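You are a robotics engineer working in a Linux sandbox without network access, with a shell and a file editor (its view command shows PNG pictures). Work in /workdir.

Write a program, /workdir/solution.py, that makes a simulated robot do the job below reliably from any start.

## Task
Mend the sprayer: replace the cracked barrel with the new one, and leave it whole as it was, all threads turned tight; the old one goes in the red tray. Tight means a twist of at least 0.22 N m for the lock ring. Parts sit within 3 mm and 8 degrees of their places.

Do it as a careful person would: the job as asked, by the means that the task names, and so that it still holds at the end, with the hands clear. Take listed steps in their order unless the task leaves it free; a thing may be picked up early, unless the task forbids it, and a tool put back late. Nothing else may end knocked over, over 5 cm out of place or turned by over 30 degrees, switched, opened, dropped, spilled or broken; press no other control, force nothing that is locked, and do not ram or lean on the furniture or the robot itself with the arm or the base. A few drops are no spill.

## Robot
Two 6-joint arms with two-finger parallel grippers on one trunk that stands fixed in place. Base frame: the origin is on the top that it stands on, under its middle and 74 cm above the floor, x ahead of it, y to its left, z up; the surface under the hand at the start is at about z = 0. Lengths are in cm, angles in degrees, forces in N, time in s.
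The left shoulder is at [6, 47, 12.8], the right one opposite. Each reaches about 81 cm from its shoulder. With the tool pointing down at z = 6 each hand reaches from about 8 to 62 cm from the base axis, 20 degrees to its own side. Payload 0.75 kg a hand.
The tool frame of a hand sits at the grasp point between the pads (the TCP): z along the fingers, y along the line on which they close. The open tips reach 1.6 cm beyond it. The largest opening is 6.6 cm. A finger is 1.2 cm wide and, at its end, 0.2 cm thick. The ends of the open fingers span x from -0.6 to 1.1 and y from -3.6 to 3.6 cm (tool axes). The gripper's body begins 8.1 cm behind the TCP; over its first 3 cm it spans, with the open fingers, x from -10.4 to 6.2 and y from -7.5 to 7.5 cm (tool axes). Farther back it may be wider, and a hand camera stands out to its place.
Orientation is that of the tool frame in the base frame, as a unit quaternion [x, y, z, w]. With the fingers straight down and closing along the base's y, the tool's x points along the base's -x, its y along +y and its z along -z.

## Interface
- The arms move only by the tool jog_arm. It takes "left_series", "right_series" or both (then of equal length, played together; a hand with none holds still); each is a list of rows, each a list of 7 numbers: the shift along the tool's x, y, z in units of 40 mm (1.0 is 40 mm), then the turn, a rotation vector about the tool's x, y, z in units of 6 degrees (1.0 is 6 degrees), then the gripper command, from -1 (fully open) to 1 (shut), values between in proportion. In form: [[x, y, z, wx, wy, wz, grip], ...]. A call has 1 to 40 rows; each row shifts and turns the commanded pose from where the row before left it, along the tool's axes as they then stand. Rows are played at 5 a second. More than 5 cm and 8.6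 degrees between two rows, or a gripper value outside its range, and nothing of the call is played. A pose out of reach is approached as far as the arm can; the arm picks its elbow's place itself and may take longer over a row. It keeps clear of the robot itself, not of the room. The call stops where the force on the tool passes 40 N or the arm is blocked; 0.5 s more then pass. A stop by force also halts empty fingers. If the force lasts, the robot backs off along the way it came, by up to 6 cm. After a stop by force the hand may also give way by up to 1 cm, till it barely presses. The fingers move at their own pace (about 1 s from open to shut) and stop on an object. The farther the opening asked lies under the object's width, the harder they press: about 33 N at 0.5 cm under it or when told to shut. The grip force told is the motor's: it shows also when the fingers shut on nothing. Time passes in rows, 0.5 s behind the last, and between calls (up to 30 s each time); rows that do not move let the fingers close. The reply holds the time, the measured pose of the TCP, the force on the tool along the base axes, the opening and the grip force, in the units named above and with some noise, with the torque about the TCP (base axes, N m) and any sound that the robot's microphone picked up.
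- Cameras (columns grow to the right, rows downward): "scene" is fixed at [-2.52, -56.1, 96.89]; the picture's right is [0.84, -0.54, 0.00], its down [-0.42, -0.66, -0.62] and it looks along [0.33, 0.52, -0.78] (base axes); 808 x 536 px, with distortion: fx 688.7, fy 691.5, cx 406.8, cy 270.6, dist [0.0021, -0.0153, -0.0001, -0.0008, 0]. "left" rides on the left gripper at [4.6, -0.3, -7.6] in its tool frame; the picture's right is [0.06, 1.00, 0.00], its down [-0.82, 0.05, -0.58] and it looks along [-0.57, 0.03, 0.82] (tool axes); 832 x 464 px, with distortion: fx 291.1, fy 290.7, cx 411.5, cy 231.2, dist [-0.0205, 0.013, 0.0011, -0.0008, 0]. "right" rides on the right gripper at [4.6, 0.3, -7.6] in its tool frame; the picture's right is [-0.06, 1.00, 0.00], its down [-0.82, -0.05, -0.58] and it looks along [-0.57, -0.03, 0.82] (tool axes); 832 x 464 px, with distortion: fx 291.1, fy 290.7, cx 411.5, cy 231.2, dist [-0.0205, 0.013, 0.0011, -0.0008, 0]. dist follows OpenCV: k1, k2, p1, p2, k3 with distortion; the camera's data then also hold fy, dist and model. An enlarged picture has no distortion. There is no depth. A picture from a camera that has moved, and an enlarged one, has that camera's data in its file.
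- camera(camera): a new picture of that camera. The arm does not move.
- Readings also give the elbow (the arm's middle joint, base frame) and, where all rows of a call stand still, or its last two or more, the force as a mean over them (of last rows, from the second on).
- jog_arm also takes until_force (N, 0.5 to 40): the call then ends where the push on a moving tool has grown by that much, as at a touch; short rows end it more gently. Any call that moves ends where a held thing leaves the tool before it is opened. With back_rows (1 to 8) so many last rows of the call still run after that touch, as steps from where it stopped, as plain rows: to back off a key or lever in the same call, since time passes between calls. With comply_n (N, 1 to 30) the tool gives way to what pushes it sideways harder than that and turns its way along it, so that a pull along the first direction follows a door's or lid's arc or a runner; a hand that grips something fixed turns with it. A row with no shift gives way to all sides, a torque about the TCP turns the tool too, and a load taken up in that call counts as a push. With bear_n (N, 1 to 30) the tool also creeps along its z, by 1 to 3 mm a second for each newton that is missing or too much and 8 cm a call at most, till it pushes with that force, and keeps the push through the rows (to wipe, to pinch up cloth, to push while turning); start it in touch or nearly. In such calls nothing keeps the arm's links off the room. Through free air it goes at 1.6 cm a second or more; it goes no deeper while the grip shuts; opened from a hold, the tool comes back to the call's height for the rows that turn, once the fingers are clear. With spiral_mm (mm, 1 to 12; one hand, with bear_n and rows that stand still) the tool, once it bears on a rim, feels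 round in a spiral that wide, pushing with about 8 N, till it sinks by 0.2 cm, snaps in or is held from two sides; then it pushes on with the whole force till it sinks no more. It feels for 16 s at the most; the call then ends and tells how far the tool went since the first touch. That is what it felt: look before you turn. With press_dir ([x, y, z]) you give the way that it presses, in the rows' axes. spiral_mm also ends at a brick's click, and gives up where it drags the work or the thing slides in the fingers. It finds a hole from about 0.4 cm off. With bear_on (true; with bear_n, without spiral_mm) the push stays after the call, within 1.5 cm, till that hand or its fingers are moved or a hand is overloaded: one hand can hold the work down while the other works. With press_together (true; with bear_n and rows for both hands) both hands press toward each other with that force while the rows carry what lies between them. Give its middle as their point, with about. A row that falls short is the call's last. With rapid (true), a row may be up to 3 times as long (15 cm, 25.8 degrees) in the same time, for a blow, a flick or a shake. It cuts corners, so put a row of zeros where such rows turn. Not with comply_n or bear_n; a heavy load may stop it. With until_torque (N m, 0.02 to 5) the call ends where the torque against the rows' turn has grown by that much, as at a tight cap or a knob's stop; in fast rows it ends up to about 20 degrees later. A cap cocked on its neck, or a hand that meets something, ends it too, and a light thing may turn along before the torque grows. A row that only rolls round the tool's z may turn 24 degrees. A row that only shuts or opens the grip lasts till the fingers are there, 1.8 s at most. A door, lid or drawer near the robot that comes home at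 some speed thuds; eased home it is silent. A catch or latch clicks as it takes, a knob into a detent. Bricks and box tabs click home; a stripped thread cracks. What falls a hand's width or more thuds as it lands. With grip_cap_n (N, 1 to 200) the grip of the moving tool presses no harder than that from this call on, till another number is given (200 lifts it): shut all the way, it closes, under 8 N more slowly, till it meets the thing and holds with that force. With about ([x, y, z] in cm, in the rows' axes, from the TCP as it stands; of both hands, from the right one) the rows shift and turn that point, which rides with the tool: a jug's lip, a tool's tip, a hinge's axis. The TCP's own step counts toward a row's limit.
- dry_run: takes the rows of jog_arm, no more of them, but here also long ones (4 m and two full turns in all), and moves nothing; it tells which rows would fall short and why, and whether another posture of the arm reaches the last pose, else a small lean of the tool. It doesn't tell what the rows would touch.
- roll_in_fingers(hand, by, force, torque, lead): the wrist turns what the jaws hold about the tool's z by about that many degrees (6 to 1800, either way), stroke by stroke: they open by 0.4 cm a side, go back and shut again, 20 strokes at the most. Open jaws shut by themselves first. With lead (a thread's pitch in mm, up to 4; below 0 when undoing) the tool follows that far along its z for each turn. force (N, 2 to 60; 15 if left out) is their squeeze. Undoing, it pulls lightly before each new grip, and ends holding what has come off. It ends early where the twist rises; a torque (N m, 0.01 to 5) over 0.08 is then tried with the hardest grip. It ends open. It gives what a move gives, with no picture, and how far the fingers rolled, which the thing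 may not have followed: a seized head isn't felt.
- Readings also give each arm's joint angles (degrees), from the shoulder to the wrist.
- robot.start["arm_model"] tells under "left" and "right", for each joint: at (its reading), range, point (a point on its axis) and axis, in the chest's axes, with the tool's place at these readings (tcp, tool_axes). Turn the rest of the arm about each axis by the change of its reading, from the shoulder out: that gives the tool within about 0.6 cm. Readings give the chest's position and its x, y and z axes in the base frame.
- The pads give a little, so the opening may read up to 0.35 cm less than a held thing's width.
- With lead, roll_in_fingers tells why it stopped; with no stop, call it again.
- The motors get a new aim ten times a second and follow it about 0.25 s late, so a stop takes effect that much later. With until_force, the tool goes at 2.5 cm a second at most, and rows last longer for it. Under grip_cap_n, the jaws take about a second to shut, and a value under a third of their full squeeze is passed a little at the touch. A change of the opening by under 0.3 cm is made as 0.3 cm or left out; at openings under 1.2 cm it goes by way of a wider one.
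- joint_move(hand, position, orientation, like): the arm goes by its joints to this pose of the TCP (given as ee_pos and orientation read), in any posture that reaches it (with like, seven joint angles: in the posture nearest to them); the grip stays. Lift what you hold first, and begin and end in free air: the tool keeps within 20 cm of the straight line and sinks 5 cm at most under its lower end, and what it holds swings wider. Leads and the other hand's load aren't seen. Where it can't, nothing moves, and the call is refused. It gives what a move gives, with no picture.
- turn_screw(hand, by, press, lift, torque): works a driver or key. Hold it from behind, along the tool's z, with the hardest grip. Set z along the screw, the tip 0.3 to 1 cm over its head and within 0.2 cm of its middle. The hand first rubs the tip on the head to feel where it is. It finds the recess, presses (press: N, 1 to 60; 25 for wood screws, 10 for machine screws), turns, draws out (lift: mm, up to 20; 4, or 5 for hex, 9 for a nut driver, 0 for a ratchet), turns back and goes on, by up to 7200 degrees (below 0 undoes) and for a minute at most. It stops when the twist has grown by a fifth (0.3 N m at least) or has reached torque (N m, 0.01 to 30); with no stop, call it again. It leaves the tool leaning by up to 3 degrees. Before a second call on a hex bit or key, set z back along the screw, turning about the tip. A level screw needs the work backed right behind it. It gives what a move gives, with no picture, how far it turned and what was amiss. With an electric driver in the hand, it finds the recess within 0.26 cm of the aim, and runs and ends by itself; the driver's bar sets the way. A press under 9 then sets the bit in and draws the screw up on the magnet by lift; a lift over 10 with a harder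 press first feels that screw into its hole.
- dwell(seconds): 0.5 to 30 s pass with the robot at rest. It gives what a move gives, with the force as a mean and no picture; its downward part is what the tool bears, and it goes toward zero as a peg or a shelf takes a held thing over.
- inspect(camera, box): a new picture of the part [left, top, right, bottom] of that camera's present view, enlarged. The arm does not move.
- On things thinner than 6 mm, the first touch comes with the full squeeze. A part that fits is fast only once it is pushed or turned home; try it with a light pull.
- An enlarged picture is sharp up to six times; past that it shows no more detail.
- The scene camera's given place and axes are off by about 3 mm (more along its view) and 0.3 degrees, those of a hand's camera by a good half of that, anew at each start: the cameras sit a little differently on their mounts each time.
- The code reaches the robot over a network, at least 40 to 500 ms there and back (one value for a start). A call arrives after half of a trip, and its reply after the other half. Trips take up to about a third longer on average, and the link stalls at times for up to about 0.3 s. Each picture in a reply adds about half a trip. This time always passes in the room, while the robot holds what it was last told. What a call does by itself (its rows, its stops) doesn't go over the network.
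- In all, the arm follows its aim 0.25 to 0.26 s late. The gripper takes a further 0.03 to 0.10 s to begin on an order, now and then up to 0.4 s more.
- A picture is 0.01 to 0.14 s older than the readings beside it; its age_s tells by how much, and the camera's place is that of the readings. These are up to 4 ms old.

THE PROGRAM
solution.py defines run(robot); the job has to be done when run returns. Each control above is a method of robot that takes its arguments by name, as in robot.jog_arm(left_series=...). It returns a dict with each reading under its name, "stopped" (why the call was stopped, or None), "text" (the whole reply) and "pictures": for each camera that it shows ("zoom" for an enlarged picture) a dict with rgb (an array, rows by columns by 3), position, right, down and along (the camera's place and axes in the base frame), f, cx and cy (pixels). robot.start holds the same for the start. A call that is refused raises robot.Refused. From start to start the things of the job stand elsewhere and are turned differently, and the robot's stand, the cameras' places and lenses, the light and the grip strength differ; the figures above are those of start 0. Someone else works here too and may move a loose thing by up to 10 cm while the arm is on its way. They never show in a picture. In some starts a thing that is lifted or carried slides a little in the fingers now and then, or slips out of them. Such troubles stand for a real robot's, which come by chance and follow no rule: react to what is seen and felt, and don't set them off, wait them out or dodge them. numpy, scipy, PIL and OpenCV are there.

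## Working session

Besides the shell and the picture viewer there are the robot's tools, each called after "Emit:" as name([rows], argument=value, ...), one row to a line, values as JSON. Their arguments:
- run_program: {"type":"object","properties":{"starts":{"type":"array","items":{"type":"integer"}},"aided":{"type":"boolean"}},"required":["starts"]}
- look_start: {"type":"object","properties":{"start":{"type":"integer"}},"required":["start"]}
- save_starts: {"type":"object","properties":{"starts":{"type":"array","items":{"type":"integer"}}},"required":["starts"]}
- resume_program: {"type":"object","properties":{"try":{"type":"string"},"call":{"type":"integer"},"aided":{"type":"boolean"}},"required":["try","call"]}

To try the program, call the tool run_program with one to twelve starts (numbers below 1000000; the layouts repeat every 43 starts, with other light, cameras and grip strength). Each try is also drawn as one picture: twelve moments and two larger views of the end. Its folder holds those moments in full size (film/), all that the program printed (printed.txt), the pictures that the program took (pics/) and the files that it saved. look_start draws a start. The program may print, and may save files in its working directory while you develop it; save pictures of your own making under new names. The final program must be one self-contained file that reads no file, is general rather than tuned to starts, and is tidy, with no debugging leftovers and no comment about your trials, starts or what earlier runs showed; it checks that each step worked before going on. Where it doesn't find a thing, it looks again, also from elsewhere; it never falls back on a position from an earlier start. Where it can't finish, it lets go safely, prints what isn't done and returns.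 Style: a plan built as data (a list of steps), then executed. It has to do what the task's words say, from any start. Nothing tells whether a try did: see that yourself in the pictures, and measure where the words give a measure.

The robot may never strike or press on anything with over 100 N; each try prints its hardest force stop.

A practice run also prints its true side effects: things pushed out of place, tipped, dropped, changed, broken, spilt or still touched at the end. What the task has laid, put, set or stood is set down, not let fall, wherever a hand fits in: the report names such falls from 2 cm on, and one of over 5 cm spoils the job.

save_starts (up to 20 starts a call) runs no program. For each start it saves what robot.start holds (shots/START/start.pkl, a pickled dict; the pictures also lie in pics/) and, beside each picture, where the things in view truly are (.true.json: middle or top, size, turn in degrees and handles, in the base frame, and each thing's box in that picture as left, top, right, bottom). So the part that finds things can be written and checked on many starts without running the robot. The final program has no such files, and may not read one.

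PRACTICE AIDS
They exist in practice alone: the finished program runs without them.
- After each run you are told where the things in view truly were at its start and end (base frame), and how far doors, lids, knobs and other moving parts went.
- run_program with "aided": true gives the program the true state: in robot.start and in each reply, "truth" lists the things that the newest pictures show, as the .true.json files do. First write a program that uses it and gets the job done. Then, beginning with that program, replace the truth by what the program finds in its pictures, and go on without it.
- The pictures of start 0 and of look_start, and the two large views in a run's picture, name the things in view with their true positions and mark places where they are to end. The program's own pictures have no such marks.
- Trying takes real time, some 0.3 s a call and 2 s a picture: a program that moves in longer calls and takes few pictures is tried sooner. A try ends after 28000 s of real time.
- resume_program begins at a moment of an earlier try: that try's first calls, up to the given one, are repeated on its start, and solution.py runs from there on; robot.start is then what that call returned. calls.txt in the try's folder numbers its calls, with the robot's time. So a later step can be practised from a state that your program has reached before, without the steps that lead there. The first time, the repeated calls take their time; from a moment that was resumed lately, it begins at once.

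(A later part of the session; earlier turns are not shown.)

```bash
cd /workdir; ls; wc -l src/*.py; cat dev/r24.py; cat dev/tail.py
```

```text
dev
pics
runs
shots
solution.py
src
start0
tmp
tools_sheet.py
  114 src/a_geom.py
   94 src/b_shapes.py
  143 src/c_parts.py
  208 src/d_vision.py
  137 src/e_kin.py
  160 src/f_bench.py
  178 src/g_arm.py
  222 src/h_rig.py
  160 src/i_handling.py
  191 src/j_sprayer.py
  347 src/k_job.py
 1954 total
"""planner-only Monte Carlo of bring() for fallen parts. r24.py seed n"""
import os,sys
os.environ['OMP_NUM_THREADS']='1'; os.environ['OPENBLAS_NUM_THREADS']='1'
exec(open("load.py").read()); RESUME=UPTO=None
_t=open('tail.py').read(); exec(_t[:_t.index('class _Rec')]); exec('class _Rec: pass'); exec(_t[_t.index('class _P('):_t.index('def run(')])
class PJ(Job):
    def pick_up(s,arm,part,place,grasp):
        s.story.append('%s%d'%(arm.side[0].upper(),round(180-angle_between(grasp.axis,UP)))); s.bench.places.pop(part); arm.load=part; arm.hold=grasp.inverse()
        s.set(arm,(place@grasp).raised(4))
    def set(s,arm,P):
        q=posture_for(arm.side,P); assert q is not None
        arm.readings[arm.side+'_joint angles']=np.insert((q-arm.errors)*MIRRORS[arm.side],2,0); T=tool_at(arm.side,q-arm.errors)
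        arm.readings[arm.side+'_ee_pos']=T.p; arm.readings[arm.side+'_orientation']=Rotation.from_matrix(T.R).as_quat()
    def park(s,arm,haste=0.):
        pl=s.parking(arm,arm.load,arm.hold,haste)[1]
        if pl is None: raise Trouble('no room')
        s.bench.places[arm.load]=as_it_rests(arm.load,pl); arm.load=None; s.story.append('(%.0f,%.0f t%.0f)'%(*pl.p[:2],pl.tilt)); s.home(arm)
    def home(s,arm): s.set(arm,Pose(arm.shoulder*(1,1,0)+(23,0,33),pointing(0)))
    def let_go_of_sprayer(s):
        if s.right.load is SPRAYER: s.right.load=None; s.home(s.right); s.story.append('letgo')
    def find(s,part,arms=None): s.bench.note(part,s.bench.lost[part])
    def nudge(s,*a): raise Trouble('nudge')
rng=np.random.default_rng(int(sys.argv[1])); runs=sorted(glob.glob('/workdir/runs/024_*')); bad=[]; N=int(sys.argv[2]); tot={}
for k in range(N):
    d=runs[rng.integers(len(runs))]; P=pickle.load(open(d+'/points.pkl','rb')); step,part=[(8,NEW_BARREL),(9,RING),(11,PLUNGER),(12,CUP)][k%4]
    if step not in P: continue
    job=_loads(P[step][1]); job.__class__=PJ; job.bench.redraw(); job.story=[]; b=job.bench; was=b.places.pop(part); job.home(job.left)
    while True:
        c=was.p+rng.random()*(job.sprayer.p-was.p)+np.r_[rng.normal(0,7,2),0]; tilt=rng.choice([90,90,90,180,0] if part in(CUP,RING) else [90])
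        pose=part.resting(*c[:2],tilt,rng.uniform(0,360)); ce=pose(part.balls[:,:3])
        if b.distances(ce).min()>part.radius*.8 and b.free_within[cells(ce)].min()>1 and ce[:,0].min()>-3: break
    b.places[part]=pose; t0=time.time(); o=None
    for attempt in range(3):
        try: job.bring(part); o='ok'; break
        except Trouble as e: o=str(e); job.story.append('!')
    tot.setdefault(part.name,[]).append(o=='ok')
    if o!='ok' or '-v' in sys.argv: print(d[-7:],part.name,c[:2].round(),'t%d y%.0f'%(tilt,bearing(pose.axis)),'gap %.1f'%(b.distances(ce,[part]).min()-part.radius),o,' '.join(job.story),'%.0fs'%(time.time()-t0),flush=True)
print({k:'%d/%d'%(sum(v),len(v)) for k,v in tot.items()})


# ======================= development harness (never part of the final program) =======================
import io as _io, pickle as _pk, time as _tm, glob as _gl, traceback as _tb, sys as _sys
np.set_printoptions(precision=2, suppress=True, linewidth=200)
_G = globals()
_THINGS = {t.name: t for t in (SPRAYER, TRAY, OLD_BARREL, NEW_BARREL, RING, PLUNGER, CUP)}
_TN = {SPRAYER: 'hand sprayer', TRAY: 'red tray', OLD_BARREL: 'cracked barrel', NEW_BARREL: 'barrel', RING: 'lock ring', PLUNGER: 'pump plunger', CUP: 'dosing cup'}
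class _S: robot = None; job = None; depth = 0; fits = []; pic = -1; truth = {}; t0 = _tm.time()
class _Rec:
    def __init__(s, robot, n0=0):
        s.r = robot; s.start = robot.start; s.Refused = robot.Refused; s.n = n0; s.log = []; s.time = robot.start.get('time', 0)
    def __getattr__(s, name):
        f = getattr(s.r, name)
        def g(**kw):
            s.n += 1
            try: r = f(**kw)
            except s.Refused as e:
                s.log.append((s.n, name, kw, str(e))); _p('REFUSED', name, e); raise
            s.time = r.get('time', s.time)
            c = {k: v for k, v in r.items() if k != 'pictures'}
            c['pictures'] = {k: {**p, 'rgb': cv2.imencode('.png', np.asarray(p['rgb']), [cv2.IMWRITE_PNG_COMPRESSION, 1])[1]} for k, p in (r.get('pictures') or {}).items()}
            if c['pictures']:
                _S.pic = s.n; _S.truth = {t['name']: t for t in r.get('truth') or []}
            s.log.append((s.n, name, kw, c))
            extra = [l for l in r['text'].split('\n') if l and not l.startswith(('left_', 'right_', 'chest', 'time')) and 'joints allow' not in l and not l.startswith('stops so far')]
            if extra and name not in ('camera', 'inspect'): _p('  NOTE', name, extra)
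            return r
        return g
_TR = []
def _p(*a): _TR.append(' '.join(map(str, ('%3d %6.1f %s' % (_S.robot.n, _S.robot.time, ' ' * _S.depth), *a))))
_print = print
def _print2(*a):
    _p('PRINT', *a)
    if not str(a[0]).startswith('done'): _print(*a)
def _f(x):
    if isinstance(x, Pose): return '<%s y%.0f t%.1f>' % (x.p, x.yaw, x.tilt)
    if isinstance(x, Thing): return x.name
    if isinstance(x, Arm): return x.side[0].upper()
    if isinstance(x, Fit): return 'q%.2f s%.2f %s' % (x.quality, x.share, _f(x.pose))
    if isinstance(x, View): return 'view'
    if isinstance(x, float): return '%.2f' % x
    if isinstance(x, (list, tuple)): return '[' + ' '.join(map(_f, x)) + ']'
    return str(x)
def _trace(cls, name, after=None, enter=True):
    if not hasattr(cls, name): return
    f = getattr(cls, name)
    def g(self, *a, **k):
        if enter: _p(name, *map(_f, ((self,) if isinstance(self, Arm) else ()) + a))
        _S.depth += 1; n = _S.robot.n
        try: r = f(self, *a, **k)
        except Trouble as e:
            if not hasattr(e, 'told'): _p('TROUBLE', e); e.told = 1
            raise
        finally: _S.depth -= 1
        if after: after(self, r, _S.robot.n - n, *a, **k)
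        return r
    setattr(cls, name, g)
def _state(arm): return '%s w%.2f F%s tw%.2f q6 %.1f' % (arm.pose.p, arm.read('grip_width'), np.array(arm.read('contact_force')), arm.twist, arm.posture[5])
def _tr(thing):
    t = _S.truth.get(_TN[thing])
    return 'TRUE %s y%.0f t%d' % (t['centre'], t['yaw'], t.get('tilt', 0)) if t else ''
def _mid(thing, pose): return pose(vec(.12, 0, 7.9) if thing is SPRAYER else thing.middle)
_fo = fit_outline
def fit_outline(view, shape, guess, pivot, freedom, radius, others=()):
    r = _fo(view, shape, guess, pivot, freedom, radius, others)
    if not _S.__dict__.get('hunting'): _keep(view, shape, guess, r, others, (pivot, freedom, radius))
    return r
def _keep(view, shape, guess, r, others, args):
    _S.fits.append(dict(n=_S.pic, cam=view.pose, blocked=cv2.imencode('.png', view.blocked_at.clip(0, 255).astype(np.uint8))[1], shape=shape, guess=guess, fit=r, others=others, args=args))
_hunt = Bench.hunt
def _hunt2(self, view, thing, within):
    _S.hunting = True; t = _tm.time()
    try: r = _hunt(self, view, thing, within)
    finally: _S.hunting = False
    _p('hunt', thing.name, _f(r), '%.1fs' % (_tm.time() - t)); _keep(view, self.shape(thing), r.pose, r, self.placed(thing), None); return r
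Bench.hunt = _hunt2
for _n in 'find pick_up set_down park bring slide grip_in_sprayer lift_out ring_comes_off eases_to take_handle insert recover look_for stand_afresh put_in_tray give_up let_go_of_sprayer'.split(): _trace(Job, _n)
_trace(Job, 'cross', lambda s, r, n, arm, goal: _p('travel', _f(arm), _f(goal), 'off', arm.pose.p - goal.p, '%.1f' % arm.pose.gap(goal)[1], 'q', arm.posture.round()), False)
_trace(Job, 'locate', lambda s, r, n, view, thing, radius, **k: _p('locate', thing.name, 'm%.2f q%.2f s%.2f' % (r.merit, r.quality, r.share), _mid(thing, r.pose), 'y%.1f t%.1f' % (r.pose.yaw, r.pose.tilt), _tr(thing)), False)
def _hold(s, r, n, arm, view, **k):
    F = [f['fit'] for f in _S.fits if f['n'] == _S.pic and f['shape'] is arm.load.shape]; b = max(F, key=lambda f: f.support + 3 * (f is F[0]))
    _p('hold', 'q%.2f s%.2f /%d' % (b.quality, b.share, len(F)), 'foot', arm.hold.p, 'axis', arm.hold.axis * 57.3, 'mid', _mid(arm.load, arm.load_pose), _tr(arm.load), 'h %.2f' % (s.sprayer.inverse() @ arm.load_pose).p[2])
_trace(Job, 'check_hold', _hold, False)
_trace(Job, 'spot_in_sprayer', lambda s, r, n, view, part: _p('spot', part.name, s.bench.fitted.get(part), ' '.join('q%.2f h%.2f t%.0f;' % (f['fit'].quality, s.sprayer.inverse()(f['fit'].pose(part.middle))[2] - part.middle[2], f['fit'].pose.tilt) for f in _S.fits if f['n'] == _S.pic and f['shape'] is part.shape), _tr(part)), False)
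_trace(Job, 'is_in_tray', lambda s, r, n, part: _p('in tray', r, s.bench.places[TRAY].inverse()(s.bench.places[part](part.middle))), False)
_trace(Job, 'tightening_stroke', lambda s, r, n, fr: _p('stroke', r, 'wound %.0f' % s.wound, np.array(fr)), False)
_trace(Job, 'choose_work_place', lambda s, r, n: _p('work place', _f(s.work_place), 'back', s.bench.back), False)
_trace(Arm, 'learn', lambda s, r, n, *a: _p('errors', _f(s), s.errors), False)
_trace(Arm, 'settle', lambda s, r, n, goal, *a, **k: _p('settle', _f(s), n, 'calls off', s.pose.p - goal.p, '%.1f' % s.pose.gap(goal)[1]), False)
for _n in ('shut', 'open', 'roll', 'bear'): _trace(Arm, _n, (lambda _n: lambda s, r, n, *a, **k: _p(_n, _f(s), _f([x for x in a if not isinstance(x, np.ndarray)]), _f(r), _state(s)))(_n), False)
class _P(_pk.Pickler):
    def persistent_id(s, o):
        if isinstance(o, Thing): return ('thing', o.name)
        if isinstance(o, _Rec): return ('robot', '')
        if isinstance(o, type) and _G.get(o.__name__) is o and o.__module__ == __name__: return ('class', o.__name__)
    def reducer_override(s, o):
        if type(o).__module__ == __name__ and not isinstance(o, type) and hasattr(o, '__dict__'): return (object.__new__, (type(o),), {k: v for k, v in o.__dict__.items() if k not in ('room',)})
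        return NotImplemented
class _U(_pk.Unpickler):
    def persistent_load(s, i): return _THINGS[i[1]] if i[0] == 'thing' else _S.robot if i[0] == 'robot' else _G[i[1]]
def _dumps(o): b = _io.BytesIO(); _P(b).dump(o); return b.getvalue()
def _loads(b): return _U(_io.BytesIO(b)).load()
def run(robot):
    points = {}; _G['print'] = _print2
    if RESUME:
        n, blob = _pk.load(open(RESUME[0] + '/points.pkl', 'rb'))[RESUME[1]]
        _S.robot = _Rec(robot, n); job = _loads(blob); job.bench.redraw()
    else:
        _S.robot = _Rec(robot); job = Job(_S.robot); job.left.readings.pop('pictures', 0); _p('mounts', job.left.mount_error, job.right.mount_error)
    first = RESUME[1] if RESUME else 0
    def marked(k, action):
        def g(job, *a):
            job.left.readings.pop('pictures', 0)
            if k not in points: points[k] = (_S.robot.n, _dumps(job))
            _p('=== STEP', k, PLAN[k][0], 'real %.0f s' % (_tm.time() - _S.t0))
            return getattr(job, action.__name__)(*a) if action.__name__ != 'g' else action(job, *a)
        return g
    try:
        carry_out(job, [(st[0], marked(k, st[1]), *st[2:]) for k, st in enumerate(PLAN)][first:UPTO])
        if 'experiment' in _G: experiment(job)
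    except Exception: print(_tb.format_exc())
    finally:
        _p('END real %.0f s cpu %.0f s' % (_tm.time() - _S.t0, _tm.process_time()))
        open('trace.txt', 'w').write('\n'.join(_TR) + '\n'); _pk.dump(points, open('points.pkl', 'wb')); _pk.dump(_S.robot.log, open('calls.pkl', 'wb')); open('fits.pkl', 'wb').write(_dumps(_S.fits))
```

```bash
cd /workdir; cat src/a_geom.py src/b_shapes.py src/c_parts.py
```

```text
import itertools

import cv2
import numpy as np
from scipy import ndimage
from scipy.sparse.csgraph import dijkstra
from scipy.spatial.distance import cdist
from scipy.spatial.transform import Rotation

UP = np.array([0.0, 0.0, 1.0])


# ---------------------------------------------------------------- geometry (cm, degrees)

def vec(*values):
    return np.array(values, float)


def unit(v):
    return v / (np.linalg.norm(v, axis=-1, keepdims=True) + 1e-12)


def length(v):
    return float(np.linalg.norm(v))


def wrap(angle):
    return (angle + 180.0) % 360.0 - 180.0


def turn(rotation_vector):
    return cv2.Rodrigues(np.radians(np.asarray(rotation_vector, float)))[0]


def turn_of(matrix):
    return Rotation.from_matrix(matrix).as_rotvec(degrees=True)


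def spin(angle):
    return turn([0, 0, angle])


def bearing(v):
    return float(np.degrees(np.arctan2(v[1], v[0])))


def angle_between(a, b):
    return float(np.degrees(np.arctan2(length(np.cross(a, b)), np.dot(a, b))))


def swing(a, b):
    """The shortest rotation that takes direction a to direction b."""
    return turn(unit(np.cross(a, b)) * angle_between(a, b))


class Pose:
    """A place and a set of axes. `a @ b` chains poses, `a(points)` maps points."""

    def __init__(self, p=(0, 0, 0), R=None):
        self.p = np.array(p, float)
        self.R = np.eye(3) if R is None else R

    def __call__(self, points):
        return np.asarray(points, float) @ self.R.T + self.p

    def __matmul__(self, other):
        return Pose(self(other.p), self.R @ other.R)

    def inverse(self):
        return Pose(-self.p @ self.R, self.R.T)

    def shifted(self, step):
        return Pose(self.p + step, self.R)

    def raised(self, height):
        return self.shifted(height * UP)

    def turned(self, angle):
        return Pose(self.p, self.R @ spin(angle))

    def backed(self, distance):
        return self.shifted(-distance * self.axis)

    def toward(self, other, share):
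        return Pose(self.p + share * (other.p - self.p),
                    turn(share * turn_of(other.R @ self.R.T)) @ self.R)

    def gap(self, other):
        return length(other.p - self.p), length(turn_of(other.R @ self.R.T))

    def is_near(self, other, distance, angle):
        return bool(np.less(self.gap(other), (distance, angle)).all())

    @property
    def axis(self):
        return self.R[:, 2]

    @property
    def yaw(self):
        return bearing(self.R[:, 0])

    @property
    def tilt(self):
        return angle_between(self.axis, UP)


def standing(x, y, yaw=0.0, z=0.0):
    return Pose((x, y, z), spin(yaw))


def pointing(heading, pitch=90.0, roll=0.0):
    """Tool axes with the fingers toward `heading`, `pitch` below level, the camera underneath."""
    return spin(heading) @ turn([0, pitch + 90, 0]) @ spin(roll)


# ---------------------------------------------------------------- the shapes of things

class Cone:
    """A solid of revolution from a to b, with a radius at each end."""

    def __init__(self, a, b, ra, rb, paint):
        a, b = vec(*a), vec(*b)
        self.frame = Pose(a, swing(UP, b - a) if length((b - a)[:2]) > 0 else np.eye(3))
        self.height, self.ra, self.rb, self.paint = length(b - a), ra, rb, paint
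        self.slope = (rb - ra) / self.height

    def raised(self, height):
        a, b = self.frame.raised(height)([(0, 0, 0), (0, 0, self.height)])
        return Cone(a, b, self.ra, self.rb, self.paint)

    def outline(self, eye, step):
        """Points on the two rims and on the sides as seen from `eye`, and the directions there."""
        points, along = [], []
        for z, radius in ((0.0, self.ra), (self.height, self.rb)):
            a = np.linspace(0, 2 * np.pi, max(8, int(2 * np.pi * radius / step)), endpoint=False)
            points.append(np.c_[radius * np.cos(a), radius * np.sin(a), z + 0 * a])
            along.append(np.c_[-np.sin(a), np.cos(a), 0 * a])
        e = (eye - self.frame.p) @ self.frame.R
        ratio = (self.ra + self.slope * e[2]) / (length(e[:2]) + 1e-9)
        if abs(ratio) < 1:
            count = max(1, int(self.height / step))
            z = (np.arange(count) + 0.5) * self.height / count
            for a in np.arctan2(e[1], e[0]) + np.arccos(ratio) * vec(-1, 1):
                out = vec(np.cos(a), np.sin(a), 0)
                points.append(np.outer(self.ra + self.slope * z, out) + np.outer(z, UP))
                along.append(np.tile(unit(self.slope * out + UP), (count, 1)))
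        return self.frame(np.vstack(points)), np.vstack(along) @ self.frame.R.T

    def depth(self, eye, rays):
        """How far each ray runs from `eye` till it meets the solid."""
        e, d = (eye - self.frame.p) @ self.frame.R, rays @ self.frame.R
        r, dr = self.ra - 0.005 + self.slope * e[2], self.slope * d[:, 2]
        a = d[:, 0] ** 2 + d[:, 1] ** 2 - dr ** 2
        b = d[:, :2] @ e[:2] - r * dr
        with np.errstate(invalid="ignore", divide="ignore"):
            side = (-b - np.sqrt(b * b - a * (e[:2] @ e[:2] - r * r))) / a
            z = e[2] + side * d[:, 2]
            best = np.where((side > 0) & (z >= 0) & (z <= self.height), side, np.inf)
            for z, radius in ((0.0, self.ra), (self.height, self.rb)):
                t = (z - e[2]) / d[:, 2]
                inside = np.hypot(e[0] + t * d[:, 0], e[1] + t * d[:, 1]) < radius - 0.005
                best = np.where(inside & (t > 0) & (t < best), t, best)
        return best

    def distance(self, points):
        q = (points - self.frame.p) @ self.frame.R
        z = np.clip(q[:, 2], 0, self.height)
        out = np.maximum(np.hypot(q[:, 0], q[:, 1]) - self.ra - self.slope * z, 0)
        return np.hypot(out, q[:, 2] - z)


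class Block:
    """A box between two corners."""

    def __init__(self, low, high, paint):
        self.low, self.high, self.paint = vec(*low), vec(*high), paint

    def outline(self, eye, step):
        points, along = [], []
        for k, direction in enumerate(np.eye(3)):
            size = self.high[k] - self.low[k]
            run = np.arange(step / 2, max(size, step), step).clip(0, size)
            for corner in itertools.product(*zip(self.low, self.high)):
                if corner[k] == self.low[k]:
                    points.append(vec(*corner) + np.outer(run, direction))
                    along.append(np.tile(direction, (len(run), 1)))
        return np.vstack(points), np.vstack(along)

    def depth(self, eye, rays):
        with np.errstate(invalid="ignore", divide="ignore"):
            a, b = (self.low + 0.005 - eye) / rays, (self.high - 0.005 - eye) / rays
        enter, leave = np.minimum(a, b).max(axis=1), np.maximum(a, b).min(axis=1)
        return np.where((enter > 0) & (enter < leave), enter, np.inf)

    def distance(self, points):
        return np.linalg.norm(points - points.clip(self.low, self.high), axis=1)


def lathe(paint, *profile):
    """Upright cones through (height, radius) pairs; two pairs at one height make a step."""
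    return [Cone((0, 0, z0), (0, 0, z1), r0, r1, paint)
            for (z0, r0), (z1, r1) in zip(profile, profile[1:]) if z1 > z0]


def distance_to(shape, pose, points):
    local = (points - pose.p) @ pose.R
    return np.min([solid.distance(local) for solid in shape], axis=0)


PAINTS = {  # tones (see View), counted from the table's
    "table": (0.0, 0.0, 0.0),
    "cream": (0.08, 0.05, -0.08),
    "frosted": (0.04, -0.02, -0.05),
    "white": (0.17, -0.02, 0.0),
    "black": (-0.47, 0.04, -0.02),
    "orange": (-0.06, 0.72, -0.38),
    "yellow": (0.0, 0.1, -1.0),
    "brass": (-0.16, 0.27, -0.8),
    "blue": (-0.25, -0.26, 0.4),
    "brown": (-0.33, 0.26, -0.36),
    "maroon": (-0.4, 0.3, 0.0),
    "red": (-0.18, 0.9, 0.0),
    "hollow": (0.0, 0.0, 0.0),  # a bore may show any tone
}
PAD = vec(0.15, 0, 0.8)  # where the fingers take a part, in the tool's axes
PAINT_NAMES = list(PAINTS)
PAINT_TONES = np.array(list(PAINTS.values()))
HOLLOW = PAINT_NAMES.index("hollow")


class Thing:
    """Something on the table. Its shape stands on the origin of its own frame."""

    convincing = 0.8  # the merit of a fit that needs no second try

    def __init__(self, name, shape, paint, height, radius, yaws=(0,)):
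        self.name, self.shape, self.paint, self.yaws = name, shape, paint, yaws
        self.height, self.radius, self.middle = height, radius, height / 2 * UP

    def ways_to_rest(self, x, y):
        return [standing(x, y, yaw) for yaw in self.yaws]

    def guesses(self, pose):
        """The poses to start from for a thing that was last seen in this one."""
        return [pose.turned(angle) for angle in (0, 8, -8, 18, -18)]

    def second_guesses(self, pose, eye):
        return []


class Part(Thing):
    """A round part of the pump. `seat` is the height of its foot in the sprayer, `mouth` that of
    the rim it goes past. `holds` gives, for each lean of the fingers from its axis, the height
    at which they take it. `width` is the opening read when it is held."""

    convincing = 0.86

    def __init__(self, name, shape, paint, height, seat, mouth, holds, width, squeeze):
        super().__init__(name, shape, paint, height, max(solid.ra for solid in shape))
        self.seat, self.mouth, self.holds, self.width, self.squeeze = seat, mouth, holds, width, squeeze
        ends = min(0.7 * self.radius, height / 2)
        self.balls = np.array([(0, 0, z, self.radius) for z in np.linspace(ends, height - ends, 4)])

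    def grasp(self, lean=0, roll=0):
        """The tool's pose in the part's frame."""
        R = pointing(0, 90 - lean, roll)
        return Pose(self.holds[lean] * UP - R @ PAD, R)

    def hold_after(self, grasp):
        """Its pose in the tool's axes once the fingers have shut, which turns it square to them."""
        R = swing(grasp.R[:, 1], grasp.R[:, 1] * (1, 1, 0)) @ grasp.R
        return Pose(grasp(PAD) - R @ PAD, R).inverse()

    def level(self, tilt):
        """The height of its middle as it stands or lies on the table."""
        return (self.radius + self.width / 2) / 2 if 45 < abs(tilt) < 135 else self.height / 2

    def resting(self, x, y, tilt=0.0, yaw=0.0):
        """On the table with its middle over (x, y): upright, lying (tilt 90) or upside down."""
        R = spin(yaw) @ turn([0, tilt, 0])
        return Pose(vec(x, y, self.level(tilt)) - R @ self.middle, R)

    def ways_to_rest(self, x, y):
        lying = [self.resting(x, y, 90, yaw) for yaw in np.arange(0, 360, 22.5)]
        return [self.resting(x, y), self.resting(x, y, 180)] + lying

    def guesses(self, pose):
        return [pose]

    def second_guesses(self, pose, eye):
        """Poses on the table that look much like this one from `eye`, either way round: gloss can mislead a fit."""
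        ray = pose(self.middle) - eye
        grounded = pose.shifted(ray * (self.level(pose.tilt) - pose(self.middle)[2]) / min(ray[2], -1))
        ways = grounded, grounded @ Pose(2 * self.middle, turn([0, 180, 0]))
        return [way.shifted(spin(137 * k) @ (0.3 * np.sqrt(k), 0, 0)) for k in range(12) for way in ways]


def bore(height, radius):
    return lathe("hollow", (height - 0.02, radius), (height + 0.02, radius))


def barrel(name, paint):
    shape = (lathe("maroon", (0, 1.33), (0.3, 1.33))
             + lathe(paint, (0.3, 1.44), (8.55, 1.44), (8.55, 1.95), (8.85, 1.95), (8.85, 1.5), (10.6, 1.5))
             + bore(10.6, 1.1))
    holds = {0: 10.1, 15: 10.25, 25: 10.35, 45: 5.0, 55: 5.2, 65: 5.5, 75: 5.8, 90: 5.0, 125: 5.0}
    return Part(name, shape, paint, 10.6, seat=7.3, mouth=15.8, holds=holds, width=2.75, squeeze=200)


OLD_BARREL = barrel("cracked barrel", "brown")
NEW_BARREL = barrel("new barrel", "blue")
RING = Part("lock ring",
            lathe("black", (0, 2.72), (1.8, 2.72), (1.8, 2.05), (2.6, 2.05)) + bore(0, 2.17) + bore(2.6, 1.53),
            "black", 2.6, seat=14.6, mouth=17.9, holds={0: 1.25, 35: 1.2, 55: 1.2, 90: 1.0, 125: 1.0, 145: 1.0},
            width=5.25, squeeze=200)
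PLUNGER = Part("plunger",
               lathe("orange", (0, 1.05), (0.65, 1.05)) + lathe("cream", (0.65, 0.47), (7.1, 0.47))
               + lathe("orange", (7.1, 1.42), (8.65, 1.42), (9.0, 1.27)), "orange", 9.0,
               seat=10.9, mouth=17.9, holds={0: 8.2, 45: 8.0, 55: 8.0, 65: 8.0, 75: 8.0, 90: 8.0, 125: 7.9},
               width=2.68, squeeze=200)
CUP = Part("dosing cup",
           lathe("frosted", (0, 2.5), (4.1, 2.19)) + lathe("white", (4.1, 2.19), (4.11, 2.19)) + bore(0, 2.35),
           "white", 4.1, seat=16.5, mouth=19.9, holds={0: 1.9, 35: 2.0, 45: 2.0, 55: 2.0, 90: 2.0, 125: 2.0, 135: 2.0},
           width=4.65, squeeze=10)
ASSEMBLED = [OLD_BARREL, RING, PLUNGER, CUP]

# The sprayer's handle points along its x.
HANDLE_BAR = vec(8.85, 0.0, 9.3)
HANDLE = [
    Cone((2.6, 0, 13.55), (7.65, 0, 13.55), 0.8, 0.8, "black"),
    Cone((7.65, 0, 13.45), (8.75, 0, 12.25), 0.8, 0.8, "black"),
    Cone((8.85, 0, 6.0), (8.85, 0, 12.25), 0.8, 0.8, "black"),
]
BODY = (lathe("black", (0, 4.9), (0.65, 4.9))
        + lathe("cream", (0.65, 5.3), (9.4, 5.3), (10.6, 5.03), (11.6, 3.9), (12.5, 2.6))
        + lathe("black", (12.5, 2.83), (14.4, 2.83), (14.4, 2.1), (15.8, 2.1))
        + [Block((4.56, -0.7, 14.3), (7.86, 0.7, 14.76), "orange"),
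           Cone((-2.6, 0, 13.55), (-7.6, 0, 13.55), 0.51, 0.51, "black"),
           Cone((-7.6, 0, 13.55), (-8.9, 0, 13.55), 0.64, 0.64, "brass"),
           Cone((-8.9, 0, 13.55), (-9.75, 0, 13.55), 0.64, 0.23, "brass"),
           Cone((0, -2.7, 13.5), (0, -3.5, 13.5), 0.45, 0.45, "yellow"),
           Cone((0, -3.5, 13.5), (0, -3.9, 13.5), 0.72, 0.72, "yellow")])
SPRAYER = Thing("sprayer", BODY + HANDLE, "black", 24.0, 5.3, yaws=range(0, 360, 20))
TRAY = Thing("red tray",
             [Block((-5, -6, 0), (5, 6, 2.4), "red"), Block((-3.5, -7.5, 0), (3.5, 7.5, 2.4), "red")]
             + [Cone((x, y, 0), (x, y, 2.4), 1.5, 1.5, "red") for x in (-3.5, 3.5) for y in (-6, 6)],
             "red", 2.4, 5.0, yaws=range(0, 180, 15))
TRAY_FLOOR = 0.4
HANDLE_WIDTH = 1.4
FACET = 30  # the barrels have twelve sides, and a corner toward the handle
THREAD_PITCH, THREAD_TURN = 0.3, 720
```

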